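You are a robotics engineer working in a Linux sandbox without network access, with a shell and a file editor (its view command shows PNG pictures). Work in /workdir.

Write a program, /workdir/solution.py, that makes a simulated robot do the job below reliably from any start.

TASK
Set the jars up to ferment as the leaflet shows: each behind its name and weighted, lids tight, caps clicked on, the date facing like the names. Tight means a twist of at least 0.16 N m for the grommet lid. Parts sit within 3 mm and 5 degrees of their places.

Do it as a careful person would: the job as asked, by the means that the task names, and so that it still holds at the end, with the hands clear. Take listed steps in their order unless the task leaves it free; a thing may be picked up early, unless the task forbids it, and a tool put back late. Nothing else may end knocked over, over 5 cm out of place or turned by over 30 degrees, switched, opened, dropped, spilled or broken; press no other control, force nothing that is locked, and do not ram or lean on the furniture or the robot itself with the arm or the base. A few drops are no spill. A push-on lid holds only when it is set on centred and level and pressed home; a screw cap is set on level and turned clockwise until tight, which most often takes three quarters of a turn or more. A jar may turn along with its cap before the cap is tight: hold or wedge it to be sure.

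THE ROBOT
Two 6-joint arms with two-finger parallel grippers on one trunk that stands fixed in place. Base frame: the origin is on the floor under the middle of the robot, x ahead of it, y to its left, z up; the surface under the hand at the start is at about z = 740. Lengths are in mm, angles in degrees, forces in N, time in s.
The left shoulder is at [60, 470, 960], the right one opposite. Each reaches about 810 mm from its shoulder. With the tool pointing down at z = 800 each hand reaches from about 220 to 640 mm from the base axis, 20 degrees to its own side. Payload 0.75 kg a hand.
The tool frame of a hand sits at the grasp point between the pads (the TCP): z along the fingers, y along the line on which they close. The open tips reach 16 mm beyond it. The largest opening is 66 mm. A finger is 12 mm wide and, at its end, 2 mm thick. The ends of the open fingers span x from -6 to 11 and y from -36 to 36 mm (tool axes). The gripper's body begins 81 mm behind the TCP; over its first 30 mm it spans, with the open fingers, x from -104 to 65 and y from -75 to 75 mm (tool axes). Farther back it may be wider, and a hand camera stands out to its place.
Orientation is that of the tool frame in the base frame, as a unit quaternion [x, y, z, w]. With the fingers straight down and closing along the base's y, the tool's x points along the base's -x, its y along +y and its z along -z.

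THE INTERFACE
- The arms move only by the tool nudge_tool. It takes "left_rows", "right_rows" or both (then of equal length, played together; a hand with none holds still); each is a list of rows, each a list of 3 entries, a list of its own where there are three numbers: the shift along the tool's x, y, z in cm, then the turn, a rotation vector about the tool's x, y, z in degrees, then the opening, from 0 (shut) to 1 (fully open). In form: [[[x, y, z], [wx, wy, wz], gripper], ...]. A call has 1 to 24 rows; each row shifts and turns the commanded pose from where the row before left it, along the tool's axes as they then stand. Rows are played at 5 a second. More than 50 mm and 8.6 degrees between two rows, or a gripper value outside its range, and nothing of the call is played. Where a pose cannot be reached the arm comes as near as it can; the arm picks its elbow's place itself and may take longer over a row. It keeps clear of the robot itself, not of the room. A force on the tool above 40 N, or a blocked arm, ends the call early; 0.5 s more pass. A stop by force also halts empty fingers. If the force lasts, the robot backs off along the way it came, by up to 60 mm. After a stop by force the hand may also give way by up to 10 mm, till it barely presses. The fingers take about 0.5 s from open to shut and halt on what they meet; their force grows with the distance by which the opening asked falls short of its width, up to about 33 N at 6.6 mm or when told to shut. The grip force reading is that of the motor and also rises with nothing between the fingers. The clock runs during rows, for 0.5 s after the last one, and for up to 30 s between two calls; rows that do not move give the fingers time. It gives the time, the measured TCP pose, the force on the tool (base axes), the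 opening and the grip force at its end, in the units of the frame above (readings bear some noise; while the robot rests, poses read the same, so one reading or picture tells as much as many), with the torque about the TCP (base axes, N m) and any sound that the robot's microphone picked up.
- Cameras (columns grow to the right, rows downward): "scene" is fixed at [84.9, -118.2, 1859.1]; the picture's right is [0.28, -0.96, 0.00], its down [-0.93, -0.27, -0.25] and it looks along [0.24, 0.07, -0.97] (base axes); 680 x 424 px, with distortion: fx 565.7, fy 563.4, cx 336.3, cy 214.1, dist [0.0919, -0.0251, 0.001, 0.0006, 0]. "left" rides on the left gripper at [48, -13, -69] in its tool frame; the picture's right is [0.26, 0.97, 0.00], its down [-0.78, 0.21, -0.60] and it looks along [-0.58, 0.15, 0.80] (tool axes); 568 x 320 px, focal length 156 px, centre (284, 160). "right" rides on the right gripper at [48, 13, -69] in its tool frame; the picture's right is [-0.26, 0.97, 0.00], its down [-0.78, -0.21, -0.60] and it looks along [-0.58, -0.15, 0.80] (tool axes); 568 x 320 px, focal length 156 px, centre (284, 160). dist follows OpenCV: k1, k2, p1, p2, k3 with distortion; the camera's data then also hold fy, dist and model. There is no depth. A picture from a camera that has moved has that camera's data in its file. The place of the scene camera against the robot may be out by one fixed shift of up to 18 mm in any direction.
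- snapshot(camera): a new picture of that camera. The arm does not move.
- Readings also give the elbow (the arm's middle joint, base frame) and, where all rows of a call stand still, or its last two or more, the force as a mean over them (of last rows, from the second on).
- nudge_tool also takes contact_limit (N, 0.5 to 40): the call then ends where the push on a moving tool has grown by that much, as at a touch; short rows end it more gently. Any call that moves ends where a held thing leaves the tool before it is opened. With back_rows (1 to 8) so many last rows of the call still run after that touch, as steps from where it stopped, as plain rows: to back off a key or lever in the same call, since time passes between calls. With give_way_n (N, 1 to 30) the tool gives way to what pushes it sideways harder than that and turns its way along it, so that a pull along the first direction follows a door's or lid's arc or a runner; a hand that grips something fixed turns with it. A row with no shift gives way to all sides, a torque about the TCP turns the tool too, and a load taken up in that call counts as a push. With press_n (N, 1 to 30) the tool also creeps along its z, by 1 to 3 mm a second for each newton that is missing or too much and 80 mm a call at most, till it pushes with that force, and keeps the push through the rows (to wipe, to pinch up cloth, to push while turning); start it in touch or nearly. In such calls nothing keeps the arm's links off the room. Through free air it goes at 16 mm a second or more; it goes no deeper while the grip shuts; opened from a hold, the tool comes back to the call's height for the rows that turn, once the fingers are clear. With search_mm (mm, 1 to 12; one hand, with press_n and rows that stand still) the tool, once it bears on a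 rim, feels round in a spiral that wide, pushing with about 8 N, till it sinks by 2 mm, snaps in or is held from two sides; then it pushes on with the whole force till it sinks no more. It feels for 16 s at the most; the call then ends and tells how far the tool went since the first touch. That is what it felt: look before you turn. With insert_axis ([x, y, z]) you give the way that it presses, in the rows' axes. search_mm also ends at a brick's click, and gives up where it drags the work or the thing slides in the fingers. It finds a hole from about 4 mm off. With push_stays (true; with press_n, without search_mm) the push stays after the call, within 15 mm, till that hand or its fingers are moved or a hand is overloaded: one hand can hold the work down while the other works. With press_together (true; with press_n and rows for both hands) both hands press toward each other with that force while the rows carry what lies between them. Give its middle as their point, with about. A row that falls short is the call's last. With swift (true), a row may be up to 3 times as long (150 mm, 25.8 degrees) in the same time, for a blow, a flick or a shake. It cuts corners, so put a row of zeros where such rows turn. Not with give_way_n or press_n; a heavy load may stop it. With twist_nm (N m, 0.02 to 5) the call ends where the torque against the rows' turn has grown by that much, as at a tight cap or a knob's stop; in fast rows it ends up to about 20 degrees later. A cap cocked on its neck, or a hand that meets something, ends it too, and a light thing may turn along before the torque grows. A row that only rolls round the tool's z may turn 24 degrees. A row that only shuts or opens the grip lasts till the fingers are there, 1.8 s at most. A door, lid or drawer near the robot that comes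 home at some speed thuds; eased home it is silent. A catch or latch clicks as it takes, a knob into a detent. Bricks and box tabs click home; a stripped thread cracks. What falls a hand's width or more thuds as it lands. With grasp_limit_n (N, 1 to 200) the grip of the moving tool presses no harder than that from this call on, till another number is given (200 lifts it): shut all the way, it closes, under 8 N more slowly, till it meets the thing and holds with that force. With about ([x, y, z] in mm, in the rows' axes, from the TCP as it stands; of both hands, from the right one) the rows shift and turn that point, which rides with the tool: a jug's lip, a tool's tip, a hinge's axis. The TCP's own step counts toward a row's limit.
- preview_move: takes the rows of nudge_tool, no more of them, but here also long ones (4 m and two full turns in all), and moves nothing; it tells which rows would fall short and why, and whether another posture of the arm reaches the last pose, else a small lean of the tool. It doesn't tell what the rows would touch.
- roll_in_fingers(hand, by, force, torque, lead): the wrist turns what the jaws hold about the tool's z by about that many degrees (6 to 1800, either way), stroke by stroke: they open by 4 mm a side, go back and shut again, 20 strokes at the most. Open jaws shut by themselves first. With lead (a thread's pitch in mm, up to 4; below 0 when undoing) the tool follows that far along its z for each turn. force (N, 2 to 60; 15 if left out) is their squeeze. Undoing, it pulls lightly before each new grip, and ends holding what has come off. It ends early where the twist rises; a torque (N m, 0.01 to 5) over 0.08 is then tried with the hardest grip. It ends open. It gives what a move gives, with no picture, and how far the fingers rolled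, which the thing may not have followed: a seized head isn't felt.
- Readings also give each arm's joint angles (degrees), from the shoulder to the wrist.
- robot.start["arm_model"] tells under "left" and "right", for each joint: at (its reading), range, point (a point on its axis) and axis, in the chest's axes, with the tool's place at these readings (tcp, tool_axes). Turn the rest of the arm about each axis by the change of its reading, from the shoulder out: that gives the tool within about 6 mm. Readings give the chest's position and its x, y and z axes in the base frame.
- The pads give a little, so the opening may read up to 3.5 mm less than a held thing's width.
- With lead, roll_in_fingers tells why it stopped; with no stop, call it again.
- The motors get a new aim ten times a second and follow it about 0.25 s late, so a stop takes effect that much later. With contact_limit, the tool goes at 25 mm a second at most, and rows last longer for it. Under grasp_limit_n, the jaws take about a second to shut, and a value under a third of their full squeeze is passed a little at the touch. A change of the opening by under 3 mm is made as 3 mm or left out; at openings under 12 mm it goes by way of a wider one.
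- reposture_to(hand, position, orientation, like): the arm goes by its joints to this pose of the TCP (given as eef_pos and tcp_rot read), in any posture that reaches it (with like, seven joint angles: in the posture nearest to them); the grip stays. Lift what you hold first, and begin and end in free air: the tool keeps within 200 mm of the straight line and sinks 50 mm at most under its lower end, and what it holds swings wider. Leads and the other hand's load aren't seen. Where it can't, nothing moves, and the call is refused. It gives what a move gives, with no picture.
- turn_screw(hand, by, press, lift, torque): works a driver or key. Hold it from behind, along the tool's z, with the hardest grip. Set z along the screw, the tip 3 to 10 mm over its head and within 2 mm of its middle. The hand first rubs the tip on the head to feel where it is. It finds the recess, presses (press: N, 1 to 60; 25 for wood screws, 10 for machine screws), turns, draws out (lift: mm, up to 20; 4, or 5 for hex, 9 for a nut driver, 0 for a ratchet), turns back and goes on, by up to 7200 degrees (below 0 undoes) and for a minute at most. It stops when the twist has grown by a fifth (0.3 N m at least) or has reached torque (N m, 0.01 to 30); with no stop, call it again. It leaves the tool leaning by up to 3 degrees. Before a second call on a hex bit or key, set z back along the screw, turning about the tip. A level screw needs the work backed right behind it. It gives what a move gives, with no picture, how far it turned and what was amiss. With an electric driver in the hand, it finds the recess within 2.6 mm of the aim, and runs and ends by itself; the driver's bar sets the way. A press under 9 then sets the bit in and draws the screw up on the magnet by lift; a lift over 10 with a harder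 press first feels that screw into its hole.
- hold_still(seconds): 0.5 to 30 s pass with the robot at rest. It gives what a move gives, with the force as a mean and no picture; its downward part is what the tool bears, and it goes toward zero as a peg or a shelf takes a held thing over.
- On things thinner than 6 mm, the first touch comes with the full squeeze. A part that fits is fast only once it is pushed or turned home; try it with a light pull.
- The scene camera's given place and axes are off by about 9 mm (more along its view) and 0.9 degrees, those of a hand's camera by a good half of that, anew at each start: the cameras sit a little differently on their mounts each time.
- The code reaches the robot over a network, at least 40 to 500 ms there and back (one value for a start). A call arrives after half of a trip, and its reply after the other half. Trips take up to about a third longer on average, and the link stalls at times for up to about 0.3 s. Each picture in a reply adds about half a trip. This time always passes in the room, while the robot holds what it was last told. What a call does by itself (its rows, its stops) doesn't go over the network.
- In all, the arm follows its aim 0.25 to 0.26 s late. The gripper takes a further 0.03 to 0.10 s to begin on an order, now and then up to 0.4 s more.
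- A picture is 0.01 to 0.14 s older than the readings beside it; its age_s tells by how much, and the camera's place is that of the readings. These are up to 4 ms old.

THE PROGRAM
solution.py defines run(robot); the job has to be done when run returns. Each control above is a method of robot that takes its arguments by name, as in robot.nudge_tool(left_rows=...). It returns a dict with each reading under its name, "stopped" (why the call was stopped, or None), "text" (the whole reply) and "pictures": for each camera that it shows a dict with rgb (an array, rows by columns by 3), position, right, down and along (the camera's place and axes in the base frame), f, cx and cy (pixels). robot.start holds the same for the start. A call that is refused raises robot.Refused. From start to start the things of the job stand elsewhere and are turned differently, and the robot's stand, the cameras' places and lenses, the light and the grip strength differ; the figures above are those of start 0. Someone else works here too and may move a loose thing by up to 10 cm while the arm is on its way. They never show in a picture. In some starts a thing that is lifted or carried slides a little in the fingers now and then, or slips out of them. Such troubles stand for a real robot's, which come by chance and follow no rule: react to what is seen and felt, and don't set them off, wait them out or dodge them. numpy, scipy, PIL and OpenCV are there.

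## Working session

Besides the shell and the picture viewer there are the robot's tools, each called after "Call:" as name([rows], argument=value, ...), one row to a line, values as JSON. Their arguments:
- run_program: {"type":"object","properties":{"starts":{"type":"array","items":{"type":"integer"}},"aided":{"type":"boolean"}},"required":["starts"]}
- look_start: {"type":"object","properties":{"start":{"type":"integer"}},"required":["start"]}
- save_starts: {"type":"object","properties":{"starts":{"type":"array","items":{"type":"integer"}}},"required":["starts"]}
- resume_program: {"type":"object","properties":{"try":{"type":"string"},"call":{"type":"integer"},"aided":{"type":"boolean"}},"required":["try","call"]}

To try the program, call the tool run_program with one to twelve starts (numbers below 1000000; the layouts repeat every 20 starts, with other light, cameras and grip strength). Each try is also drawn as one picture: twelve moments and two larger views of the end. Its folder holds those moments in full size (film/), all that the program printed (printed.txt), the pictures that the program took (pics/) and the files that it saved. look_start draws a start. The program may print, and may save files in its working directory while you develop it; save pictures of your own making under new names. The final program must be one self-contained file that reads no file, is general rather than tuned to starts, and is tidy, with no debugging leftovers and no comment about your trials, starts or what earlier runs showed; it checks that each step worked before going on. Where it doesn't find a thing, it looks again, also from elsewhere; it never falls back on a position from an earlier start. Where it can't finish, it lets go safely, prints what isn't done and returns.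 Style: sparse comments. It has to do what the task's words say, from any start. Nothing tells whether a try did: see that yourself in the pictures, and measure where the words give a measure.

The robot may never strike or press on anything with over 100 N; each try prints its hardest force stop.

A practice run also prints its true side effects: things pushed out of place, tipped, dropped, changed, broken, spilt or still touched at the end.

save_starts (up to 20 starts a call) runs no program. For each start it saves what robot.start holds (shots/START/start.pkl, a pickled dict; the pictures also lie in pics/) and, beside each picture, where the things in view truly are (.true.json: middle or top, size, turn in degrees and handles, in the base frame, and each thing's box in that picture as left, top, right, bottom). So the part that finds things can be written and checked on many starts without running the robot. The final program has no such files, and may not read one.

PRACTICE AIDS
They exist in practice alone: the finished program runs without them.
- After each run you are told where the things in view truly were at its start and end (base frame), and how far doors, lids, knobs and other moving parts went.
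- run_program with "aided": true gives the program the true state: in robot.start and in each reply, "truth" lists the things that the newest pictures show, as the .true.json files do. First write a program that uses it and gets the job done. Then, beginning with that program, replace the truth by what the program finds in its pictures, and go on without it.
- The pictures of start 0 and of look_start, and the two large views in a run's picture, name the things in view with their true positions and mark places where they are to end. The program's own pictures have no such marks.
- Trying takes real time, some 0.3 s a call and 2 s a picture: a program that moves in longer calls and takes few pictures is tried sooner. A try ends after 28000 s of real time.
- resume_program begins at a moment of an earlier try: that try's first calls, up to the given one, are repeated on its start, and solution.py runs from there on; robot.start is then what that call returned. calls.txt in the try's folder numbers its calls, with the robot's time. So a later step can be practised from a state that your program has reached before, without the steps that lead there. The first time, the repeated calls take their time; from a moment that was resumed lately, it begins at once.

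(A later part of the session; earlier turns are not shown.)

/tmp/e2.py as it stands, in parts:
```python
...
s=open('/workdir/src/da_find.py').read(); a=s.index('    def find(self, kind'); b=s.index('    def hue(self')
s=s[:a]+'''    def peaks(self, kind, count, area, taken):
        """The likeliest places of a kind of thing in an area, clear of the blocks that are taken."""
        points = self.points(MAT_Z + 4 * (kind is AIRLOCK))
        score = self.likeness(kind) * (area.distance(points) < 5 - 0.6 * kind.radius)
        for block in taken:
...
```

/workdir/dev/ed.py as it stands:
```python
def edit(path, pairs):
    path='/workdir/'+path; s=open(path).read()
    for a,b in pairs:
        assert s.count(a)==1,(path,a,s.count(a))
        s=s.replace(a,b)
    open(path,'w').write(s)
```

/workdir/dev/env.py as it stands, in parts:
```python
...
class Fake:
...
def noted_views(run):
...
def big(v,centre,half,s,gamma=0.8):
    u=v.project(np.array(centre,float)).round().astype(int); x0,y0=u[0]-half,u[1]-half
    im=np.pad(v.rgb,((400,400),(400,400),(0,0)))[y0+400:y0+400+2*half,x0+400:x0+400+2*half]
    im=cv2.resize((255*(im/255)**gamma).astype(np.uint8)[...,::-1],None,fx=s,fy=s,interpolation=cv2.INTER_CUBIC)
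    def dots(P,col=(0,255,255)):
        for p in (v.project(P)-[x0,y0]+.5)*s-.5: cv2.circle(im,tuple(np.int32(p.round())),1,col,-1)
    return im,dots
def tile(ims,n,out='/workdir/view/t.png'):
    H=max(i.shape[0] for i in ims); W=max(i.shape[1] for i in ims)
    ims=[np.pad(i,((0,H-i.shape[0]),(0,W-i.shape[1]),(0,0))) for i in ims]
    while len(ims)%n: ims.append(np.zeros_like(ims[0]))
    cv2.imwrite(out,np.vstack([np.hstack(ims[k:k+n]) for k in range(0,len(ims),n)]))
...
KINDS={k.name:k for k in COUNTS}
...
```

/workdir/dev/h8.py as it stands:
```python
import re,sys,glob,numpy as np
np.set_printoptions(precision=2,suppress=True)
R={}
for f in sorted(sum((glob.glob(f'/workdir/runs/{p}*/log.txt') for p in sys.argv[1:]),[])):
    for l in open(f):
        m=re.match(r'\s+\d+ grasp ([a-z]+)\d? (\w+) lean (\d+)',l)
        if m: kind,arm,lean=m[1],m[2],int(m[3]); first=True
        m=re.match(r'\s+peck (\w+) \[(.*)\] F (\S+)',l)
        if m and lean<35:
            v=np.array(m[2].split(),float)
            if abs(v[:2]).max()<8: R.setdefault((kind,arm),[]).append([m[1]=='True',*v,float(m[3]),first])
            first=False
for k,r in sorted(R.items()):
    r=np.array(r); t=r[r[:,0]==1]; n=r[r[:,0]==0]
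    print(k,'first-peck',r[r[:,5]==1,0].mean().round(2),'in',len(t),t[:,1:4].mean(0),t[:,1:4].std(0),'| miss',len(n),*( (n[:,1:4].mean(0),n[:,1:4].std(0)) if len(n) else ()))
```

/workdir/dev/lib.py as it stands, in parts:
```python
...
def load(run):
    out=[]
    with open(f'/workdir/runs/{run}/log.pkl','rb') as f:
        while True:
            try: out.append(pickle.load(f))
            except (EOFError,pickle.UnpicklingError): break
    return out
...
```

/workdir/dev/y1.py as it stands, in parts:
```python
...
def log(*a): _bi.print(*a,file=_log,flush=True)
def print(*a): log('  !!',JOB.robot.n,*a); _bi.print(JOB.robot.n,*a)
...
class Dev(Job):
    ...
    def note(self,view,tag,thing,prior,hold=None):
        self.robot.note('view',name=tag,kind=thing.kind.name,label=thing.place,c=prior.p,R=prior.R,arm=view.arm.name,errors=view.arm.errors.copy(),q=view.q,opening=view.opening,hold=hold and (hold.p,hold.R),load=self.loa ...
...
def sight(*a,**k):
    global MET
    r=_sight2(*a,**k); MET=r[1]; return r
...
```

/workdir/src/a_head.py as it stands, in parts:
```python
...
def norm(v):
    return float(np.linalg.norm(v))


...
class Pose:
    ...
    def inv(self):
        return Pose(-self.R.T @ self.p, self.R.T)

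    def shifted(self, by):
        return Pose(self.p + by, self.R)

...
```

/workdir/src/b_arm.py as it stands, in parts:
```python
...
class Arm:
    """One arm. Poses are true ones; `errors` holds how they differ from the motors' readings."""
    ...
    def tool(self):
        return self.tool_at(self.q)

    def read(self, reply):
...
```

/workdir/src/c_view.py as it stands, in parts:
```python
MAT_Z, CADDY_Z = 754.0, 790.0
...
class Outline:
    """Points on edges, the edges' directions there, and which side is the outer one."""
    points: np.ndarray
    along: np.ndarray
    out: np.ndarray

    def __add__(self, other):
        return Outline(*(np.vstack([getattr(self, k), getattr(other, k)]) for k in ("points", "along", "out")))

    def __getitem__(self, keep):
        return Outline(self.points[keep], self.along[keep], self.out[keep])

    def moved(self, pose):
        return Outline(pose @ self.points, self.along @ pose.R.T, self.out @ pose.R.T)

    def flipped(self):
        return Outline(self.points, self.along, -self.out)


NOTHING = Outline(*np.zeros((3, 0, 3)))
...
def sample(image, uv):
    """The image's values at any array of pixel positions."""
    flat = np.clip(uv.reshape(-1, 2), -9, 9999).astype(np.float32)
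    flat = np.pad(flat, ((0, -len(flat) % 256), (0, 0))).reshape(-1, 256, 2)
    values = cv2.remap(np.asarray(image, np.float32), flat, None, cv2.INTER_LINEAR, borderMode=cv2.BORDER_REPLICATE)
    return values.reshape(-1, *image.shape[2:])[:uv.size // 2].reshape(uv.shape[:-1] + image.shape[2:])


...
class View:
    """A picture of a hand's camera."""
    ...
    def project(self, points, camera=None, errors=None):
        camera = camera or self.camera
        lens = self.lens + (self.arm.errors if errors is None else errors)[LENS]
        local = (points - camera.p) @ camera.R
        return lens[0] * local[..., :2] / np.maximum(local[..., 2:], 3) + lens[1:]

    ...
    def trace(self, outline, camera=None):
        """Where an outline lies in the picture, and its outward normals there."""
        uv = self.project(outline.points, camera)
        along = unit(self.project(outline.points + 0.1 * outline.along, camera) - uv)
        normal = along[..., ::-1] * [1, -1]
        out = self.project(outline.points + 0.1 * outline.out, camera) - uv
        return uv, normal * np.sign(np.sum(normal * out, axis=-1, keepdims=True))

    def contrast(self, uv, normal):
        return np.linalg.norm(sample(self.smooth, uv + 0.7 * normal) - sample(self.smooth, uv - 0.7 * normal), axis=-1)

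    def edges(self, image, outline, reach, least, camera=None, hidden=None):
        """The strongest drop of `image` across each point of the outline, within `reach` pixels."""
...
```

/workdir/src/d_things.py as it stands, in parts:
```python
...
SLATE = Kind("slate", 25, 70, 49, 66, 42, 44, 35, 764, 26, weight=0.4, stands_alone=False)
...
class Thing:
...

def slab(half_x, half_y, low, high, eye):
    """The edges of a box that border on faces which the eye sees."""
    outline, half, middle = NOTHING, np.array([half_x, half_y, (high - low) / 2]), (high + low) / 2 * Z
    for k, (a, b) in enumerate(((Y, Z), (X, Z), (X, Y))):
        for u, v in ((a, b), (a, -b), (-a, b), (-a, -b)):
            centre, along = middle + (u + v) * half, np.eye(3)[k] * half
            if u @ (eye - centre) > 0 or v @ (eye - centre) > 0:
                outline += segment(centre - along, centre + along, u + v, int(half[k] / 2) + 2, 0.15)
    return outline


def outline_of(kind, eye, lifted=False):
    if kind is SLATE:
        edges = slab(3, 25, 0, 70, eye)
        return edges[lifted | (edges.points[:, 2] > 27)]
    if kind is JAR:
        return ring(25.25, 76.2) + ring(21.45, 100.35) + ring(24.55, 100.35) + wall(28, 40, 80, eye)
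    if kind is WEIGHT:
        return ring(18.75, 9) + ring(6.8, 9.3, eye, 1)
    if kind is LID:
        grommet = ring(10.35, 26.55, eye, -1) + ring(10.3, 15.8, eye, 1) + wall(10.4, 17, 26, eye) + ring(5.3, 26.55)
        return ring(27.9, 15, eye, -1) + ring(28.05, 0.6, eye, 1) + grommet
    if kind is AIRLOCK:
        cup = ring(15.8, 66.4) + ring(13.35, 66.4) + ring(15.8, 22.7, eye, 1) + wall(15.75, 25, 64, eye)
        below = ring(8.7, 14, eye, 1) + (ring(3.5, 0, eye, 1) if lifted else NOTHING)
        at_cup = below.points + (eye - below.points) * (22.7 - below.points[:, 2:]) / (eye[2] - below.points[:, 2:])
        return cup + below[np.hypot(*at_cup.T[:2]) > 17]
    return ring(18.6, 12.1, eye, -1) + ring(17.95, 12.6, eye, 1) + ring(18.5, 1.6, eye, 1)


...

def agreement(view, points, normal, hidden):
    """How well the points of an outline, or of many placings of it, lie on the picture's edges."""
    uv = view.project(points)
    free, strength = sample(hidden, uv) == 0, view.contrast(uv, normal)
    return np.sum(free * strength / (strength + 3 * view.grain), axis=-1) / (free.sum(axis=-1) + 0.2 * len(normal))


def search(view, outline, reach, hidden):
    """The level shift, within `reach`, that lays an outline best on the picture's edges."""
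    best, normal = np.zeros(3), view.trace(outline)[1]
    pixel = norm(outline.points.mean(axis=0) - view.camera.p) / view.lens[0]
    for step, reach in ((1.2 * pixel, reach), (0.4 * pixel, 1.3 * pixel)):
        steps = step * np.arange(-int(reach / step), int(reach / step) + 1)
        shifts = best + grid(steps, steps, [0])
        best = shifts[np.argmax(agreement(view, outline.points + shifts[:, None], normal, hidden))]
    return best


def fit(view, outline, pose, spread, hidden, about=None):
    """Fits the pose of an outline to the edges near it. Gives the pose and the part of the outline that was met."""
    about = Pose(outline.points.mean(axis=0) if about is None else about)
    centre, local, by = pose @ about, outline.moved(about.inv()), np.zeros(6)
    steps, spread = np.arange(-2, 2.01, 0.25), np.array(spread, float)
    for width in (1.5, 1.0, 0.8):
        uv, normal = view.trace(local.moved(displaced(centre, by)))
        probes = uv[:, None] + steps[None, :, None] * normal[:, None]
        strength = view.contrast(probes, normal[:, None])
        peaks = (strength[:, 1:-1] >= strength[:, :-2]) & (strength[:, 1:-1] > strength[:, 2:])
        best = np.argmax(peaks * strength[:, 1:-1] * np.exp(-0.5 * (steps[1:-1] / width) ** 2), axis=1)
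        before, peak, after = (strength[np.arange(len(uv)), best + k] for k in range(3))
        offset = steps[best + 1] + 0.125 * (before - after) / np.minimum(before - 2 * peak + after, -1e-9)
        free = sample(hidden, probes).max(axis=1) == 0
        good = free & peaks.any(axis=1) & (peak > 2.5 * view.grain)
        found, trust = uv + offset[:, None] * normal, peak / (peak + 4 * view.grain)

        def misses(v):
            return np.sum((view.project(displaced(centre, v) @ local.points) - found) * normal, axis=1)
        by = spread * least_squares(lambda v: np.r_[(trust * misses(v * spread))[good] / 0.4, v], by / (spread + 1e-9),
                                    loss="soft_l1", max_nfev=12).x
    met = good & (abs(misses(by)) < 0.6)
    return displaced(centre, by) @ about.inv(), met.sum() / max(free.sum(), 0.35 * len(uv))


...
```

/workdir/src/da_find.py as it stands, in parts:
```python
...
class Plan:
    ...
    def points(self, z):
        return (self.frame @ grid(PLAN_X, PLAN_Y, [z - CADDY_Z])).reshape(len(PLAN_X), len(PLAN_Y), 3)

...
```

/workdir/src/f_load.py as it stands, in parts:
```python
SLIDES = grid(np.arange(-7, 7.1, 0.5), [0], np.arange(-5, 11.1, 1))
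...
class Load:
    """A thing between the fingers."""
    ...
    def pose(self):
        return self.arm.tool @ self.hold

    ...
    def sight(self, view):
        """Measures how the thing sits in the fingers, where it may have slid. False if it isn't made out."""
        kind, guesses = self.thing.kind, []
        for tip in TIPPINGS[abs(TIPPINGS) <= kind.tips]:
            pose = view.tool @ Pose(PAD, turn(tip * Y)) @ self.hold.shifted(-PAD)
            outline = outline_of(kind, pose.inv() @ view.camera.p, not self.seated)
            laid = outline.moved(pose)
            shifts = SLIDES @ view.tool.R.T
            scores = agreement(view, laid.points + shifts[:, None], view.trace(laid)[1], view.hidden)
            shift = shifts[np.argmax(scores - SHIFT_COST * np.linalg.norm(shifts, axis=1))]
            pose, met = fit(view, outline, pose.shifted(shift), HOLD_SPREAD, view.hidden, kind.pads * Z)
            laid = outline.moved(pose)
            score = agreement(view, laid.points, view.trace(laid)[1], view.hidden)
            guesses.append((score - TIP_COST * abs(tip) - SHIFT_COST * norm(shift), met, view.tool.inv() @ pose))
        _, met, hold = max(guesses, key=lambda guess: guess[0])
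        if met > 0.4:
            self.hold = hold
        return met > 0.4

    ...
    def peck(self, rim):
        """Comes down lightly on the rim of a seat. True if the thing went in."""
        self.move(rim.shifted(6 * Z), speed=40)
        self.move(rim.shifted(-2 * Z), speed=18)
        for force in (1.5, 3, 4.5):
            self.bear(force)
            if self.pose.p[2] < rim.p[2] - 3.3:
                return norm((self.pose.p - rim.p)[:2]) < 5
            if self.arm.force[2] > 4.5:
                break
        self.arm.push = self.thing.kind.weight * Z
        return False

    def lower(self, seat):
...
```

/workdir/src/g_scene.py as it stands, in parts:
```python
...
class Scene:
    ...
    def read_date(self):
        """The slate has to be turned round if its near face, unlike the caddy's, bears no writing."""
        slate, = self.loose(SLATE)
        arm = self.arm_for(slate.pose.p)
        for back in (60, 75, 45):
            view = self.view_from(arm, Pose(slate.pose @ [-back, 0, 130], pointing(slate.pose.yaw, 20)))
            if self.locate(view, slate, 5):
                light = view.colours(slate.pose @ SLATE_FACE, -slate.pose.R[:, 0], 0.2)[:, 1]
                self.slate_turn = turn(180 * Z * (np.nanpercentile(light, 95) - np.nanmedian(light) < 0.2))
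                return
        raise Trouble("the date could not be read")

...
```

```bash
cd /workdir; for f in runs/029_*/log.txt runs/027_start{55,49}/log.txt; do echo $f; awk '/== .* slate 3/{p=1} /== .* jar 2/{p=0} p' $f | grep -E "held|peck|seated" | sed -E 's/ +/ /g; s/ push.*//; s/shift //; s/peck //' | cut -c1-100 | awk '/held/{printf "\n%s",$0;next}{printf " |%s",$0}' | cut -c1-220 | sed 1d; echo; done
```

```text
runs/029_start100/log.txt
 71 held True [ 1.7 -0. -0.1] turn [ 0. -1.2 -0.8] e-t [ 1.4 0. -1.2] tilt 1 est 1.4 | False [-0.3 0.9 -1.5] F 10.1 | False [ 0.2 1.2 -1.5] F 10.2 | False [-0.2 0.3 -1.4] F 8.3
 90 held True [-0.9 -0.1 -6.2] turn [-0.1 0.4 0.8] e-t [ 1.3 -0.6 -0.5] tilt 1 est 0.5 | False [ 0.5 0.6 -0.7] F 9.3 | False [ 0.4 0.7 -0.7] F 7.9 | False [-0. 0.4 -0.5] F 8.2
 107 held True [-0. 0.1 -0. ] turn [-0. 0. 0.1] e-t [ 1.2 -0. -0.2] tilt 1 est 0.1 | True [ 0.8 -0.1 -3.8] F 1.8
 117 held True [-1.1 0.2 -0.8] turn [ 0.1 1.5 -0. ] e-t [ 0.5 0.1 -1.3] tilt 0 est 1.5 | 117 seated [ 0.6 0.7 -0.5] F [1.3 2.2 8.1] e-t [ 0.7 0.1 -0.5] tilt 0

runs/029_start104/log.txt
 69 held True [ 0.1 -0.6 0. ] turn [-0.4 -1.5 -0.6] e-t [ 0.4 -0.7 -0.4] tilt 1 est 1.8 | True [ 0.3 -0.9 -4.1] F 1.5
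 80 held True [-0.2 0.1 -0.1] turn [ 0.2 0.4 -0.2] e-t [-0.2 -0.2 -0.5] tilt 1 est 0.3 | 80 seated [ 0.6 -0.4 -0.3] F [-0.7 -0.9 3.8] e-t [-0. -0.2 -0.3] tilt 1

runs/029_start105/log.txt
 69 held True [ 0.4 -0.3 -0.4] turn [-0.2 -0.8 -0.5] e-t [0.8 0. 0.1] tilt 1 est 1.2 | False [ 0.2 0. -0.5] F 11.1 | False [ 0.3 0.4 -0.7] F 9.2 | True [ 0.2 -1.2 -4.2] F 1.8
 86 held True [ 5. 0.1 -10.5] turn [-0.1 -8.3 0.6] e-t [ 0.5 -0.3 -11.1] tilt 1 est 8.3 | 86 seated [ 1. -0.1 -0.2] F [-1. -1. 8.1] e-t [ 0.5 -0.4 -0.2] tilt 1

runs/029_start109/log.txt
 67 held True [-0.4 -0.1 3.3] turn [ 0.1 2.2 -0.3] e-t [ 2.6 -0.2 2.5] tilt 1 est 1.7 | True [ 0.1 -0.3 -4.7] F 2.3
 78 held True [1. 0.1 0.4] turn [ 0.1 -0.4 0. ] e-t [2.2 0. 3.5] tilt 1 est 0.4 | 78 seated [1.7 0.2 3.1] F [-2.1 -1.5 10.4] e-t [1.5 0.1 3.1] tilt 1

runs/029_start113/log.txt
 71 held True [0.4 0.1 0.1] turn [ 0.1 -0.9 -0.5] e-t [ 2.1 -0.7 -0.8] tilt 1 est 1.3 | False [ 0.9 0.9 -0.8] F 5.9 | False [ 0.7 1.6 -1. ] F 9.6 | False [ 0. 2.2 -0.8] F 4.9
 91 held True [-0.6 0. 0.6] turn [0.2 0.3 0. ] e-t [ 0.6 -0.7 0.1] tilt 1 est 0.7 | False [ 1.4 1.4 -0.5] F 8.4 | False [ 2.5 1.7 -0.7] F 5.8 | False [ 1.3 1.4 -0.5] F 4.6
 111 held True [-0.5 -0. -0. ] turn [-0.1 0.8 0.2] e-t [ 1.8 -0.9 0.3] tilt 2 est 1.0 | False [ 0.3 -0.6 -1.8] F 4.1 | True [-1.2 -0.1 -5.5] F 0.8
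 127 held True [-0.2 -0. -0.8] turn [-0.2 0.9 0.1] e-t [ 1.1 -1.2 -1.2] tilt 1 est 0.8 | 127 seated [ 0.1 0. -0.4] F [-1.7 -1.6 3.8] e-t [ 0.9 -1.3 -0.4] tilt 1

runs/029_start115/log.txt
 69 held True [ 0.5 -0.1 0.5] turn [-0.3 -0.9 -0.3] e-t [0.8 0.6 0.5] tilt 1 est 1.6 | False [-0.8 1. 0.1] F 11.9 | False [-0. 0.7 0.3] F 8.2 | False [-0.1 0.5 0.3] F 5.1
 84 held True [-0.1 -0. 0.3] turn [-0.1 -0.1 -0. ] e-t [1.1 0.2 0.8] tilt 1 est 0.3 | True [-0.1 -0.5 -4.4] F 2.1
 95 held True [-0.7 -0.1 -0.4] turn [-0.1 0.9 0.1] e-t [ 0.6 0.3 -0. ] tilt 1 est 0.9 | 95 seated [0.5 0.3 0.4] F [ 0.5 -0.7 10.9] e-t [0.8 0.3 0.4] tilt 1

runs/029_start133/log.txt
 71 held True [ 0.6 0.1 -0.1] turn [-0.2 -0.6 -0.5] e-t [ 1.3 -0.3 -0.7] tilt 1 est 1.3 | True [ 0.8 -0.9 -3.4] F 3.0
 86 held True [-2.5 0.6 -0.6] turn [-0. 2.8 0.1] e-t [-0.2 1.2 -1.2] tilt 1 est 2.7 | 86 seated [ 1.1 0.3 -0.6] F [1.4 1. 4.8] e-t [ 0.6 0.8 -0.6] tilt 1

runs/029_start93/log.txt
 73 held True [ 0.2 0. -0. ] turn [-0.1 -0.8 -0.5] e-t [ 1.2 0.3 -0.4] tilt 1 est 1.5 | True [ 0.9 -0.8 -6. ] F 2.1
 84 held True [-1.7 0.4 -0.4] turn [0. 2.1 0. ] e-t [ 0.4 1.1 -0.8] tilt 0 est 2.0 | 84 seated [ 1.2 0.2 -0.4] F [1.7 2.6 9. ] e-t [ 0.9 0.8 -0.4] tilt 0

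runs/027_start55/log.txt
 69 held True [ 1.2 -0.3 -1.2] turn [-0.5 -0.6 0.1] e-t [0.9 0.1 0.6] tilt 1 est 1.5 | False [0.5 1.1 0.3] F 10.5 | False [1.2 1.2 0.2] F 6.9 | False [0.5 0.6 0. ] F 11.3
 84 held True [-3.8 0.4 -3.2] turn [0.9 6.1 1. ] e-t [ 0.8 0. -3.6] tilt 2 est 6.6 | False [ 0.1 -1. -3. ] F 8.3 | False [-0.2 -1.1 -3. ] F 6.5 | False [-1.1 -1. -3.3] F 7.2
 101 held True [-1.1 0.4 -1. ] turn [1.2 1.8 1.2] e-t [ 1.2 -1.1 -3.9] tilt 4 est 2.2 | True [-1. -1.6 -3.5] F 4.3
 114 held True [-0.8 0.4 -0.2] turn [1.4 1. 1.5] e-t [ 0.8 -1. -4. ] tilt 6 est 1.8 | True [-0.1 0.5 -3.4] F 6.5
 127 held True [-1.5 0.2 -0.7] turn [0.5 2.8 0.4] e-t [ 1.6 -0.6 -3.7] tilt 6 est 2.6 | True [-1.4 -1.4 -4.3] F 5.0
 142 held True [ 3.9 -0.5 5.6] turn [-0.8 -8.3 -1.2] e-t [ 0.9 -1.5 0.6] tilt 9 est 8.6 | False [0.6 0.5 1. ] F 6.2 | False [-0.3 0.7 -1.6] F 6.3 | False [-0.5 1.3 -1.2] F 7.9
 157 held True [ 0.3 -0.1 0.1] turn [-0.4 -0.3 -0.9] e-t [ 1. -2. -0.] tilt 3 est 0.6 | False [ 0.2 -1.2 -1.6] F 7.6 | False [-0.3 -1. -1.1] F 7.5 | False [ 0.3 -1.2 -2.1] F 7.5
 172 held True [-4.9 -0.2 -1. ] turn [-0.5 4.6 0.3] e-t [-1.9 -1.8 -1. ] tilt 2 est 5.1 | False [ 0.7 0.6 -0.5] F 7.8 | False [ 1.2 0.4 -0.8] F 9.4 | False [ 0.2 0.8 -0.7] F 8.9
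 189 held True [ 5.9 -0.4 0.5] turn [-0.6 -5. -1.1] e-t [ 1.3 -1.6 -0.8] tilt 5 est 5.0 | True [-0.7 -0.4 -4.1] F 1.0
 201 held True [-1.7 -0.3 -0.9] turn [-0.4 2. 0.4] e-t [ 0.2 -1.7 -1.4] tilt 1 est 2.1 | 201 seated [ 1. -0.1 -0.5] F [ 0.9 -1.2 11.4] e-t [ 0.6 -1.5 -0.5] tilt 1

runs/027_start49/log.txt
 67 held True [ 0.5 -0. -0.9] turn [-0. -1.6 -0.9] e-t [ 0.8 0.9 -0.2] tilt 1 est 2.3 | False [ 0.3 0.5 -1. ] F 9.8 | False [ 0.4 1.1 -1. ] F 9.2 | False [ 0.1 0.7 -1.1] F 10.5
 84 held True [-0.9 -0.2 0.9] turn [-0.1 0.7 0.1] e-t [-0. 0.4 -0.1] tilt 2 est 0.8 | False [ 0.3 1.1 -0.4] F 7.5 | False [ 0.2 1. -0.4] F 12.2 | False [ 1. 0.5 -0.6] F 9.4
 99 held True [-3.5 -0. -1.7] turn [0.1 5.5 0.9] e-t [-0. 0. -1.7] tilt 4 est 5.7 | True [-1.2 0. -3.4] F 3.8
 111 held True [-1.6 0.6 -0.2] turn [ 0.3 1.7 -0.1] e-t [ 0. 0.2 -2.6] tilt 2 est 1.5 | 111 seated [-0.1 -0.7 -1.4] F [0.9 0.2 3.4] e-t [ 0.7 -0.3 -2.4] tilt 2
```

```bash
cd /workdir; cat dev/h7.py
```

```text
exec(open('/workdir/dev/env.py').read())
run=sys.argv[1]; ns=list(map(int,sys.argv[2:])); start,V=noted_views(run); ims=[]
for v in V:
    if v.n in ns and v.note['name']=='held':
        kind=KINDS[v.note['kind']]; l=Load(v.arm,Thing(kind,None),Pose(*v.note['hold'])); l.sight(v); pose=v.tool@l.hold
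        im,dots=big(v,pose@[0,0,kind.height/3],70,4); ims.append(im.copy())
        dots(pose@outline_of(kind,pose.inv()@v.camera.p,True).points); dots(pose@ring(4.7,0).points,(0,0,255)); ims.append(im)
tile(ims,2)
```

```bash
cd /workdir; cat > dev/k8.py <<'EOF'
# k8.py run:n,n ... : held views with the fitted outline
exec(open('/workdir/dev/env.py').read())
ims=[]
for a in sys.argv[1:]:
    run,ns=a.split(':'); ns=list(map(int,ns.split(','))); start,V=noted_views(run)
    for v in V:
        if v.n in ns and v.note['name']=='held':
            kind=KINDS[v.note['kind']]; l=Load(v.arm,Thing(kind,None),Pose(*v.note['hold'])); l.sight(v); pose=v.tool@l.hold
            im,dots=big(v,pose@[0,0,kind.height*0.6],68,3,0.6); P=pose@outline_of(kind,pose.inv()@v.camera.p,True).points; dots(P[sample(v.hidden,v.project(P))==0]); ims.append(im)
tile(ims,3)
EOF
python dev/k8.py 030_start119:73,93,129 029_start109:67 029_start105:69,86
```

```text
(no output)
```

View /workdir/view/t.png

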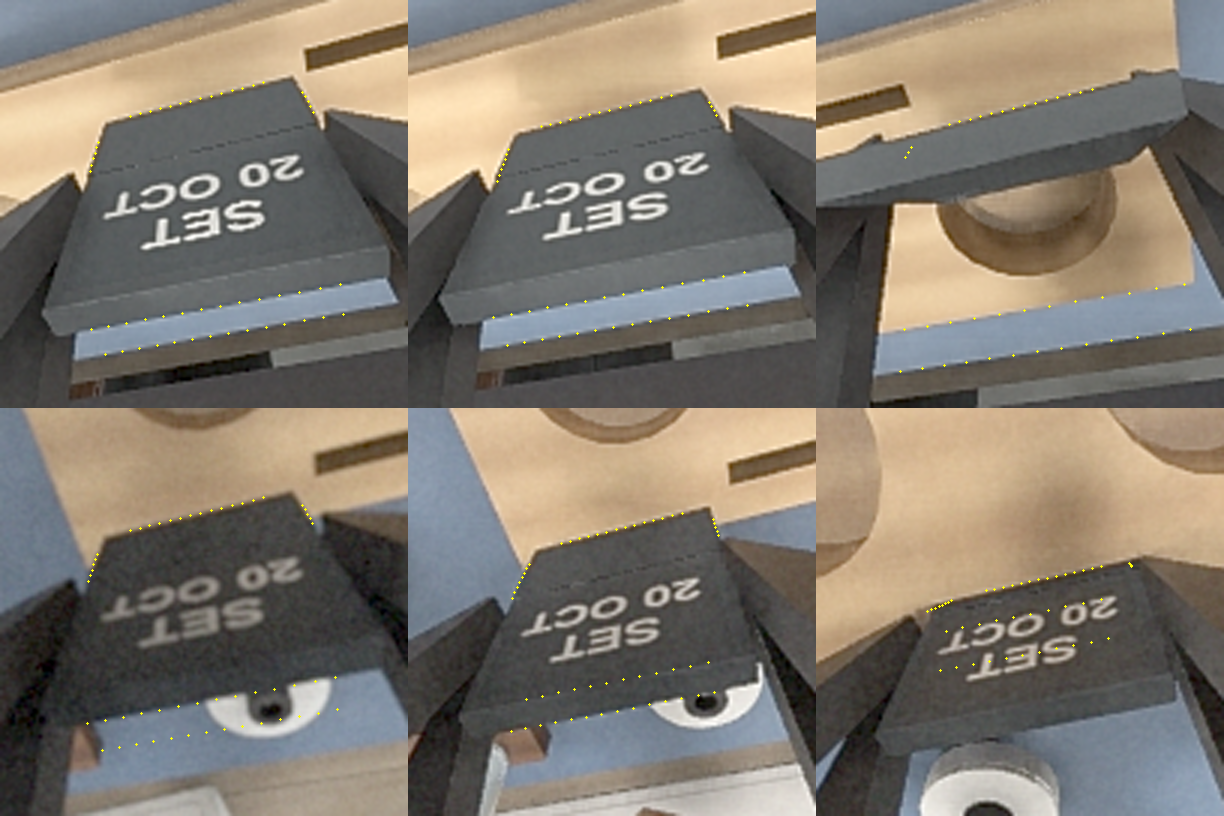

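```bash
cd /workdir; cat > dev/k9.py <<'EOF'
# slate views: chained estimates against the truth
exec(open('/workdir/dev/env.py').read())
import pickle
if not os.path.exists('/tmp/slates.pkl'):
    D={}
    for d in sorted(glob.glob('/workdir/runs/02[679]_*')+glob.glob('/workdir/runs/03*')):
        run=d.split('/')[-1]
        try: L=load(run)
        except Exception: continue
        S=[r for name,kw,r in L if name=='note' and kw=='state']; del L
        if not S or S[0]['true_caddy'] is None: continue
        start,V=noted_views(run); start={k:v for k,v in start.items() if k!='pictures'}
        D[run]=(start,S[0]['board'],S[0]['true_caddy'],[(v.note,v.n,v.truth,dict(rgb=v.rgb.astype(np.uint8),f=v.lens[0],cx=v.lens[1]+.5,cy=v.lens[2]+.5)) for v in V if v.note['kind']=='slate'])
    pickle.dump(D,open('/tmp/slates.pkl','wb'))
D=pickle.load(open('/tmp/slates.pkl','rb')); E=[];N=[]
for run,(start,board,tc,notes) in D.items():
    G=Pose(*board)@Pose(np.array([*tc,CADDY_Z])).inv(); hold=None; s=''
    for n,k,truth,pic in notes:
        arm=Arm(Fake(start),n['arm']); arm.errors=n['errors']; v=View(arm,pic,n['q'],n['opening']); t=[t for t in truth if 'slate' in t['name']]
        if not t: continue
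        t=t[0]; c=G@np.array(t['centre'])
        if n['name']=='held':
            hold=hold or Pose(*n['hold']); seated=(v.tool@hold).p[2]<780; l=Load(arm,Thing(SLATE,None),hold,seated=seated); ok=l.sight(v); hold=l.hold; p=v.tool@hold; e=p@[0,0,35]-c
            E.append([*e,p.tilt-t['tilt'],ok,seated,t['tilt']])
            if not ok or abs(e[0]-.8)>1.6 or abs(e[2])>2 or abs(p.tilt-t['tilt'])>2.5: s+=f" [{k}{'s'*seated} {ok} {e.round(1)} {p.tilt:.0f}/{t['tilt']}]"
        elif t['tilt']<5:
            prior=Pose(n['c'],n['R']); f,m=sight(v,outline_of(SLATE,prior.inv()@v.camera.p),prior,6,v.hidden,3.0); N.append([*(f@[0,0,35]-c)[:2],m])
    if s: print(run,s[:400])
E=np.array(E); E=E[E[:,6]<20]; N=np.array(N)
for sd in (0,1): e=E[E[:,5]==sd]; print('seated' if sd else 'lifted',len(e),e[:,:5].mean(0),e[:,:4].std(0))
print('standing',len(N),N.mean(0),N.std(0),N.min(0),N.max(0))
EOF
python dev/k9.py | tail -3; sed -i 's/            if u @ (eye - centre) > 0 or v @ (eye - centre) > 0:/            if u @ (eye - centre) * (v @ (eye - centre)) < 0:/; s/"""The edges of a box that border on faces which the eye sees."""/"""The silhouette of a box."""/' src/d_things.py; python dev/k9.py
```

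```text
Traceback (most recent call last):
  File "/workdir/dev/k9.py", line 25, in <module>
    if not ok or abs(e[0]-.8)>1.6 or abs(e[2])>2 or abs(p.tilt-t['tilt'])>2.5: s+=f" [{k}{'s'*seated} {ok} {e.round(1)} {p.tilt:.0f}/{t['tilt']}]"
                                                                                          ~~~^~~~~~~
TypeError: can't multiply sequence by non-int of type 'numpy.bool'
Traceback (most recent call last):
  File "/workdir/dev/k9.py", line 25, in <module>
    if not ok or abs(e[0]-.8)>1.6 or abs(e[2])>2 or abs(p.tilt-t['tilt'])>2.5: s+=f" [{k}{'s'*seated} {ok} {e.round(1)} {p.tilt:.0f}/{t['tilt']}]"
                                                                                          ~~~^~~~~~~
TypeError: can't multiply sequence by non-int of type 'numpy.bool'
```

```bash
cd /workdir; sed -i "s/'s'\*seated/'s'*int(seated)/" dev/k9.py; python dev/k9.py
```

```text
026_start41  [87s True [ 0.5 -0.1  1. ] 5/2]
026_start60  [98s True [-1.1 -0.5  0.1] 0/0]
027_start41  [79s True [0.8 0.7 0.4] 3/0]
027_start49  [99 True [ 0.6 -0.1 -4.9] 10/4] [111s True [ 1.5 -0.5 -5. ] 4/2]
027_start55  [84 True [ 1.   0.1 -4.4] 7/2] [101 True [ 1.5 -1.1 -5.2] 3/4] [114 True [ 1.6 -1.1 -5.2] 2/6] [127 True [ 2.1 -1.3 -6.4] 4/6] [172 True [-0.2 -1.5 -9. ] 4/2] [189 True [ 1.  -1.6 -9.5] 0/5] [201s True [-0.4 -0.4 -4.2] 9/1]
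029_start105  [86s True [ 0.1 -1.4 -9.8] 19/1]
029_start109  [78s True [0.4 0.  0.6] 4/1]
030_start119  [129 True [ 5.   1.3 -9.1] 20/33] [144 True [12.1  1.4 -9.8] 14/48] [159 True [ 17.9   1.9 -17.6] 13/63] [170s True [ 25.1   1.4 -26. ] 14/79] [182s True [ 20.3   1.3 -30. ] 23/91]
lifted 48 [ 0.33 -0.21 -0.88  0.63  1.  ] [0.61 0.66 2.43 1.73]
seated 27 [ 0.34 -0.08 -0.56  1.68  1.  ] [0.71 0.61 2.3  3.59]
standing 86 [ 0.94 -0.12  0.94] [0.64 0.39 0.06] [-0.87 -1.14  0.66] [3.34 0.94 1.  ]
```

```bash
cd /workdir; cp src/d_things.py /tmp/d_new.py; cp backup/src_027/d_things.py src/d_things.py; python dev/k9.py | tail -3; cp /tmp/d_new.py src/d_things.py; cat > /tmp/e5.py <<'EOF'
exec(open('/workdir/dev/ed.py').read())
edit('src/c_view.py',[
('''    out: np.ndarray

''','''    out: np.ndarray
    dark: bool = False  # the inner side is known to be the darker one

'''),
("return Outline(self.points[keep], self.along[keep], self.out[keep])","return Outline(self.points[keep], self.along[keep], self.out[keep], self.dark)"),
("return Outline(pose @ self.points, self.along @ pose.R.T, self.out @ pose.R.T)","return Outline(pose @ self.points, self.along @ pose.R.T, self.out @ pose.R.T, self.dark)"),
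('''    def contrast(self, uv, normal):
        return np.linalg.norm(sample(self.smooth, uv + 0.7 * normal) - sample(self.smooth, uv - 0.7 * normal), axis=-1)
''','''    def contrast(self, uv, normal, dark):
        rise = sample(self.smooth, uv + 0.7 * normal) - sample(self.smooth, uv - 0.7 * normal)
        return np.linalg.norm(np.maximum(rise, 0) if dark else rise, axis=-1)
'''),
])
edit('src/d_things.py',[
("        edges = slab(3, 25, 0, 70, eye)\n","        edges = replace(slab(3, 25, 0, 70, eye), dark=True)\n"),
('''def agreement(view, points, normal, hidden):
    """How well the points of an outline, or of many placings of it, lie on the picture's edges."""
    uv = view.project(points)
    free, strength = sample(hidden, uv) == 0, view.contrast(uv, normal)
''','''def agreement(view, outline, shifts, hidden):
    """How well an outline lies on the picture's edges, at one shift or at each of many."""
    uv, normal = view.project(outline.points + shifts[..., None, :]), view.trace(outline)[1]
    free, strength = sample(hidden, uv) == 0, view.contrast(uv, normal, outline.dark)
'''),
("    best, normal = np.zeros(3), view.trace(outline)[1]\n","    best = np.zeros(3)\n"),
("agreement(view, outline.points + shifts[:, None], normal, hidden)","agreement(view, outline, shifts, hidden)"),
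("view.contrast(probes, normal[:, None])","view.contrast(probes, normal[:, None], outline.dark)"),
])
edit('src/f_load.py',[
("""            laid = outline.moved(pose)
            shifts = SLIDES @ view.tool.R.T
            scores = agreement(view, laid.points + shifts[:, None], view.trace(laid)[1], view.hidden)
""","""            shifts = SLIDES @ view.tool.R.T
            scores = agreement(view, outline.moved(pose), shifts, view.hidden)
"""),
("""            laid = outline.moved(pose)
            score = agreement(view, laid.points, view.trace(laid)[1], view.hidden)
""","""            score = agreement(view, outline.moved(pose), np.zeros(3), view.hidden)
"""),
])
edit('src/g_scene.py',[("np.nanmedian(light) < 0.2))","np.nanmedian(light) < 0.3))")])
EOF
python /tmp/e5.py; python dev/k9.py
```

```text
lifted 48 [ 0.48 -0.29 -0.05  0.13  0.98] [1.17 0.7  2.33 1.74]
seated 27 [ 0.43 -0.03 -1.58  0.78  1.  ] [0.69 0.59 2.78 2.3 ]
standing 86 [ 1.   -0.11  0.95] [0.61 0.39 0.05] [-0.89 -1.11  0.76] [3.07 0.92 1.  ]
026_start15  [70 True [ 2.4 -0.1 -7.5] 7/1] [89s True [ 1.7 -0.2 -7. ] 8/0]
026_start41  [87s True [ 0.5 -0.1  1. ] 5/2]
026_start60  [98s True [-1.1 -0.5  0.1] 0/0]
027_start41  [79s True [0.8 0.7 0.4] 3/0]
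027_start49  [99 True [ 0.7 -0.1 -4.9] 10/4] [111s True [ 1.6 -0.5 -5.1] 4/2]
027_start55  [84 True [ 1.1  0.1 -4.5] 7/2] [127 True [-0.9  0.1  1.4] 8/6] [172 True [ 1.2 -1.1 -6.1] 8/2]
029_start109  [78s True [0.4 0.  0.6] 4/1]
029_start133  [86s True [-0.5  1.1 -3.7] 0/1]
030_start119  [129 True [ 6.9  0.8 -0.3] 18/33] [144 True [12.7  0.  -7.5] 14/48] [159 True [ 18.6   0.3 -14.4] 13/63] [170 True [ 26.5  -0.3 -20.1] 14/79] [182s True [ 21.5  -0.1 -27.4] 24/91]
lifted 48 [ 0.24 -0.13 -0.37  1.19  1.  ] [0.61 0.55 1.73 1.61]
seated 27 [ 0.38 -0.06 -0.41  0.89  1.  ] [0.79 0.57 1.87 1.77]
standing 86 [ 0.85 -0.05  0.94] [0.94 0.72 0.08] [-5.77 -1.14  0.55] [2.73 5.57 1.  ]
```

```bash
cd /workdir; cat >> dev/k9.py <<'EOF'
if len(sys.argv)>1:
    ims=[]
    for run,(start,board,tc,notes) in D.items():
        G=Pose(*board)@Pose(np.array([*tc,CADDY_Z])).inv()
        for n,k,truth,pic in notes:
            t=[t for t in truth if 'slate' in t['name']]
            if n['name']=='held' or not t or t[0]['tilt']>5: continue
            arm=Arm(Fake(start),n['arm']); arm.errors=n['errors']; v=View(arm,pic,n['q'],n['opening']); prior=Pose(n['c'],n['R']); o=outline_of(SLATE,prior.inv()@v.camera.p); f,m=sight(v,o,prior,6,v.hidden,3.0); e=f@[0,0,35]-G@np.array(t[0]['centre'])
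            if norm(e[:2]-[.9,0])>1.7 or m<0.8:
                print(run,k,e,m); im,dots=big(v,f@[0,0,50],50,3,0.6); P=f@o.points; dots(P[sample(v.hidden,v.project(P))==0]); ims.append(im)
    tile(ims[:8],4)
EOF
python dev/k9.py x | tail -9 | grep -v "True\|lifted\|seated"
```

```text
standing 86 [ 0.85 -0.05  0.94] [0.94 0.72 0.08] [-5.77 -1.14  0.55] [2.73 5.57 1.  ]
027_start51 62 [-5.77  5.57  0.  ] 0.5454545454545454
027_start51 64 [0.78 0.19 0.  ] 0.7727272727272727
027_start51 88 [0.15 0.73 0.  ] 0.6363636363636364
029_start104 60 [ 0.83 -0.51  0.  ] 0.7954545454545454
029_start105 60 [0.59 0.15 0.  ] 0.7954545454545454
029_start105 90 [ 0.08 -0.64  0.  ] 0.6136363636363636
030_start107 107 [-0.87 -0.2   0.  ] 0.9772727272727273
030_start107 111 [ 2.73 -0.36  0.  ] 0.9545454545454546
```

View /workdir/view/t.png

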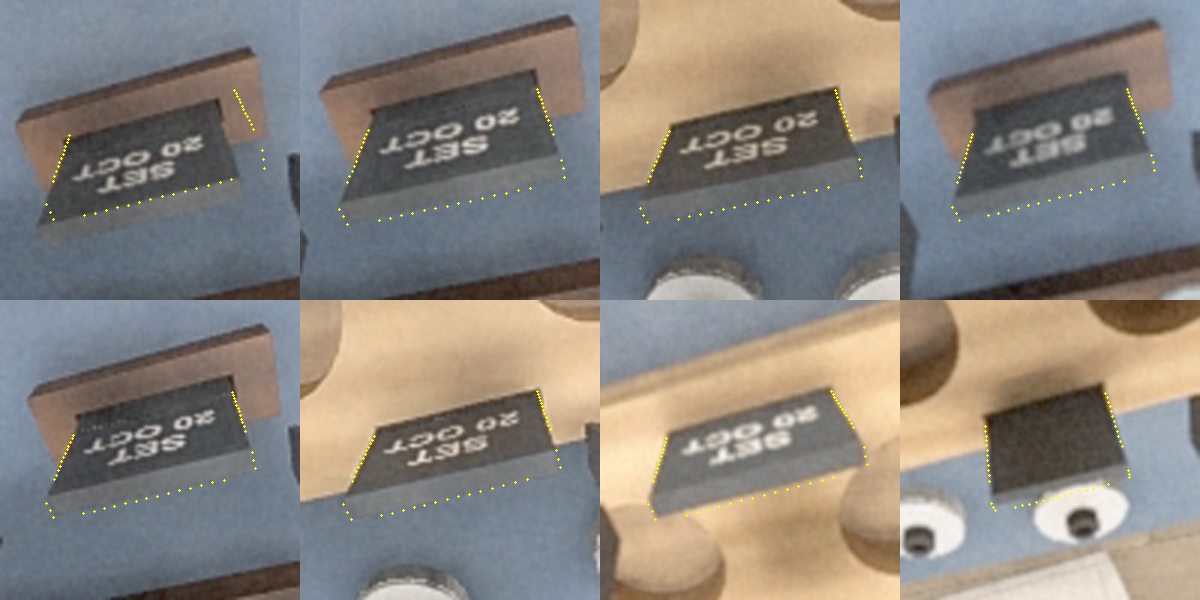

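```bash
cd /workdir; cat > /tmp/e6.py <<'EOF'
exec(open('/workdir/dev/ed.py').read())
edit('src/c_view.py',[
("    dark: bool = False  # the inner side is known to be the darker one\n",""),
(", self.out[keep], self.dark)",", self.out[keep])"),(", self.out @ pose.R.T, self.dark)",", self.out @ pose.R.T)"),
('''    def contrast(self, uv, normal, dark):
        rise = sample(self.smooth, uv + 0.7 * normal) - sample(self.smooth, uv - 0.7 * normal)
        return np.linalg.norm(np.maximum(rise, 0) if dark else rise, axis=-1)
''','''    def contrast(self, uv, normal):
        return np.linalg.norm(sample(self.smooth, uv + 0.7 * normal) - sample(self.smooth, uv - 0.7 * normal), axis=-1)
'''),
])
edit('src/d_things.py',[
("        edges = replace(slab(3, 25, 0, 70, eye), dark=True)\n","        edges = slab(3, 25, 0, 70, eye, (1,) if lifted else (1, 2))\n"),
("view.contrast(uv, normal, outline.dark)","view.contrast(uv, normal)"),
("view.contrast(probes, normal[:, None], outline.dark)","view.contrast(probes, normal[:, None])"),
('''def slab(half_x, half_y, low, high, eye):
    """The silhouette of a box."""
    outline, half, middle = NOTHING, np.array([half_x, half_y, (high - low) / 2]), (high + low) / 2 * Z
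''','''def slab(half, eye, faces):
    """The edges of an upright box at which the eye sees so many of the two faces."""
    outline, middle = NOTHING, half * Z
'''),
("            if u @ (eye - centre) * (v @ (eye - centre)) < 0:","            if np.sum([u, v] @ (eye - centre) > 0) in faces:"),
("slab(3, 25, 0, 70, eye, (1,)","slab(np.array([3, 25, 35]), eye, (1,)"),
])
edit('src/f_load.py',[
("""        self.arm.push = self.thing.kind.weight * Z
        return False
""","""        high = self.pose.p[2] - rim.p[2]  # it rests on the rim, which tells how far it sticks out
        self.hold = self.hold.shifted((np.clip(high, -1.8, 0.5) - high) * self.arm.tool.R[2])
        self.arm.push = self.thing.kind.weight * Z
        return False
""")])
EOF
python /tmp/e6.py; python dev/k9.py; python dev/h8.py 029
```

```text
026_start15  [89s True [ 1.4  0.2 -2. ] 0/0]
026_start60  [98s True [-1.1 -0.5 -0.2] 0/0]
027_start49  [99 True [ 0.6 -0.1 -4.9] 10/4] [111s True [ 1.5 -0.5 -4.7] 3/2]
027_start55  [84 True [ 1.   0.1 -4.4] 7/2] [101 True [ 1.5 -1.1 -5.2] 3/4] [114 True [ 1.6 -1.1 -5.2] 2/6] [127 True [ 2.1 -1.3 -6.4] 4/6] [172 True [-0.2 -1.5 -9. ] 4/2] [189 True [ 1.  -1.6 -9.5] 0/5] [201s True [ 1.3 -0.8 -3.5] 4/1]
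029_start104  [80s True [-2.  -0.3  1.8] 0/1]
029_start105  [86s True [  0.4  -0.4 -11.3] 8/1]
029_start109  [78s True [3.9 0.1 3.9] 4/1]
030_start107  [103s True [ -1.   -0.1 -10.4] 9/1]
030_start119  [129 True [ 5.   1.3 -9.1] 20/33] [144 True [12.1  1.4 -9.8] 14/48] [159 True [ 17.9   1.9 -17.6] 13/63] [170s True [ 25.1   1.5 -26. ] 14/79] [182s True [ 20.3   1.4 -30.1] 23/91]
lifted 48 [ 0.33 -0.21 -0.88  0.63  1.  ] [0.61 0.66 2.43 1.73]
seated 27 [ 0.42 -0.03 -1.54  1.02  1.  ] [1.16 0.54 3.04 2.26]
standing 86 [ 1.   -0.11  0.95] [0.61 0.39 0.05] [-0.89 -1.11  0.76] [3.07 0.92 1.  ]
('airlock', 'right') first-peck 0.79 in 19 [-0.97  0.16 -5.17] [0.75 0.37 1.21] | miss 9 [ 0.34  1.36 -0.36] [0.83 0.35 0.13]
('cap', 'left') first-peck 0.67 in 3 [-1.93 -0.47 -5.1 ] [0.45 0.12 0.54] | miss 5 [ 1.32 -0.48  0.44] [0.62 0.84 0.14]
('cap', 'right') first-peck 0.5 in 18 [-0.77  0.27 -5.16] [0.78 0.42 0.84] | miss 25 [ 0.9   0.01 -0.3 ] [0.82 0.83 0.86]
('jar', 'left') first-peck 0.95 in 19 [-1.28 -0.04 -5.19] [0.43 0.39 1.36] | miss 1 [-0.5 -0.9 -3.2] [0. 0. 0.]
('jar', 'right') first-peck 1.0 in 5 [-0.62 -0.02 -4.04] [0.22 0.64 0.68] | miss 0
('lid', 'left') first-peck 0.27 in 11 [-0.66 -0.13 -4.75] [0.6  0.48 0.83] | miss 44 [ 0.79 -0.26 -0.45] [0.76 0.58 0.5 ]
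('lid', 'right') first-peck 0.36 in 11 [-0.81  0.07 -4.3 ] [0.75 0.39 0.81] | miss 69 [ 0.72  0.24 -0.49] [0.83 0.66 0.59]
('slate', 'right') first-peck 0.5 in 8 [ 0.23 -0.6  -4.51] [0.64 0.38 0.81] | miss 18 [ 0.41  0.85 -0.72] [0.73 0.65 0.57]
('weight', 'left') first-peck 1.0 in 19 [-2.14  0.05 -5.99] [1.02 0.59 1.8 ] | miss 0
('weight', 'right') first-peck 1.0 in 5 [-1.7   0.12 -5.86] [0.67 0.34 0.95] | miss 0
```

```bash
cd /workdir; python dev/h8.py 027 | grep -v "weight\|jar"; cat > dev/h10.py <<'EOF'
# per insertion: pecks until success, and the true misalignment at the misses is unknown, so list seen errors
import re,sys,glob,numpy as np
np.set_printoptions(precision=2,suppress=True,linewidth=200)
for p in sys.argv[1:]:
  R={}
  for f in sorted(glob.glob(f'/workdir/runs/{p}*/log.txt')):
    n=0; held=base=None; B=[]
    for l in open(f):
        m=re.match(r'\s+\d+ grasp ([a-z]+)\d? (\w+) lean (\d+)',l)
        if m: kind,arm=m[1],m[2]; n=0; B=[]
        m=re.match(r'\s+peck (\w+) \[(.*)\] F (\S+)',l)
        if m:
            n+=1
            if m[1]=='False': B.append(np.array(m[2].split(),float))
        if ' seated ' in l and kind in('lid','cap','airlock','slate'): R.setdefault(kind,[]).append(n)
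  for k,r in R.items(): r=np.array(r); print(p,k,len(r),'1st',(r==1).mean().round(2),'<=3',(r<=3).mean().round(2),'>9',(r>9).sum())
EOF
python dev/h10.py 027 029; grep -h -A40 "== .* lid 2" runs/029_start105/log.txt | grep -E "held|locate jar|peck|seated" | sed -E 's/ +/ /g; s/ push.*//; s/shift //; s/peck //' | awk '/held/{printf "\n%s",$0;next}{printf " |%s",$0}' | cut -c1-260
```

```text
('airlock', 'right') first-peck 0.66 in 29 [-1.31  0.07 -5.49] [0.78 0.43 1.44] | miss 28 [ 0.88 -0.15 -0.28] [1.   0.66 1.11]
('cap', 'left') first-peck 0.33 in 3 [-1.1  -0.57 -4.77] [1.07 0.53 0.95] | miss 2 [ 1.3  -0.05  0.4 ] [0.2  0.65 0.2 ]
('cap', 'right') first-peck 0.5 in 27 [-1.02  0.3  -4.97] [0.93 0.51 0.75] | miss 33 [ 0.2   0.18 -0.5 ] [1.62 0.49 0.75]
('lid', 'left') first-peck 0.64 in 11 [-0.59  0.11 -4.3 ] [0.72 0.41 0.61] | miss 10 [ 1.43 -0.16 -0.05] [0.52 0.36 0.31]
('lid', 'right') first-peck 0.53 in 19 [-1.03  0.18 -4.73] [0.57 0.56 0.61] | miss 61 [ 0.46  0.11 -0.56] [0.71 0.46 0.72]
('slate', 'right') first-peck 0.7 in 13 [-0.68 -0.63 -4.34] [0.55 0.62 1.16] | miss 23 [ 0.14  0.2  -1.05] [0.64 0.88 1.04]
027 slate 10 1st 0.7 <=3 0.8 >9 1
027 lid 30 1st 0.57 <=3 0.77 >9 3
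027 airlock 30 1st 0.63 <=3 0.8 >9 1
027 cap 30 1st 0.5 <=3 0.87 >9 0
029 slate 8 1st 0.5 <=3 0.62 >9 0
029 lid 22 1st 0.32 <=3 0.45 >9 5
029 airlock 21 1st 0.71 <=3 0.86 >9 0
029 cap 21 1st 0.52 <=3 0.81 >9 1

 273 held True [-0.2 0.1 -0.8] turn [ 0.4 -0.2 0. ] e-t [0.7 0.5 0.3] tilt 1 est 0.8 | 273 locate jar2 0.64 moved [-0.1 -1. ] e-t [-0.6 -0.1 0. ] tilt 0 | False [ 0.7 -0.9 -0.4] F 9.8 | False [ 0.5 -0.5 -0.6] F 6.5 | False [ 0.4 -0.9 -0.5] F 7.1
 288 held True [ 0.1 -0.1 -0.1] turn [-0.1 -0.1 -0. ] e-t [ 0.5 0. -0.6] tilt 1 est 0.2 | 288 locate jar2 0.68 moved [ 0.2 -0.5] e-t [-0.4 -1.5 0. ] tilt 0 | False [ 0.1 1.8 -0.5] F 7.2 | False [-0.2 0.8 -0.6] F 7.2 | False [ 1.1 0.9 -0.8] F 8.2
 306 held True [-0. 0. 0.] turn [-0. 0.1 -0. ] e-t [ 0.3 -0.4 -0.5] tilt 0 est 0.4 | 306 locate jar2 0.66 moved [0. 0.1] e-t [-0.3 -1.4 0. ] tilt 0 | False [ 2. 0.7 -0.7] F 8.9 | False [ 0.9 -0.2 -0.6] F 6.3 | False [ 1.8 -0.1 -0.3] F 9.4
 321 held True [ 0. -0. 0.] turn [-0.1 -0.1 0. ] e-t [ 0.6 -0.4 0. ] tilt 0 est 0.4 | 321 locate jar2 0.66 moved [-0.1 0.2] e-t [ 0.6 -1.2 0. ] tilt 0 | False [ 0.1 1.2 -0.6] F 5.0 | False [ 1.2 1.3 -0.7] F 8.1 | False [ 0.7 1.3 -0.5] F 5.9
 336 held True [ 0. 0. -0.] turn [ 0.1 0. -0. ] e-t [ 0.7 -0.1 0.4] tilt 1 est 0.3 | 336 locate jar2 0.65 moved [0. 0.5] e-t [ 0.6 -0.7 0. ] tilt 0 | False [ 0.8 1.4 -0.8] F 8.0 | False [ 0.3 0.6 -0.5] F 7.1 | False [ 0.7 0.4 -0.2] F 8.1
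 351 held True [0. 0. 0.] turn [-0. -0. -0.] e-t [ 1. -0.2 -0.4] tilt 0 est 0.0 | 351 locate jar2 0.68 moved [-0. 0.1] e-t [ 0.6 -0.6 0. ] tilt 0 | False [ 1.7 0.6 -0.6] F 9.6 | False [ 1.7 0.1 -0.7] F 9.8 | False [ 0.7 -0.5 -0.4] F 7.9
 366 held True [ 0. -0. 0.] turn [-0.1 -0.1 -0. ] e-t [ 1. -0.5 -1.1] tilt 0 est 0.3 | 366 locate jar2 0.66 moved [ 0.1 -0.4] e-t [ 0.6 -1. 0. ] tilt 0 | True [-1.5 0.5 -3.6] F 0.4 | 373 seated [-0.2 -0.2 -0.5] F [-0.7 0.9 9.7] e-t [ 0.4 0.2 -0.7] tilt 0
```

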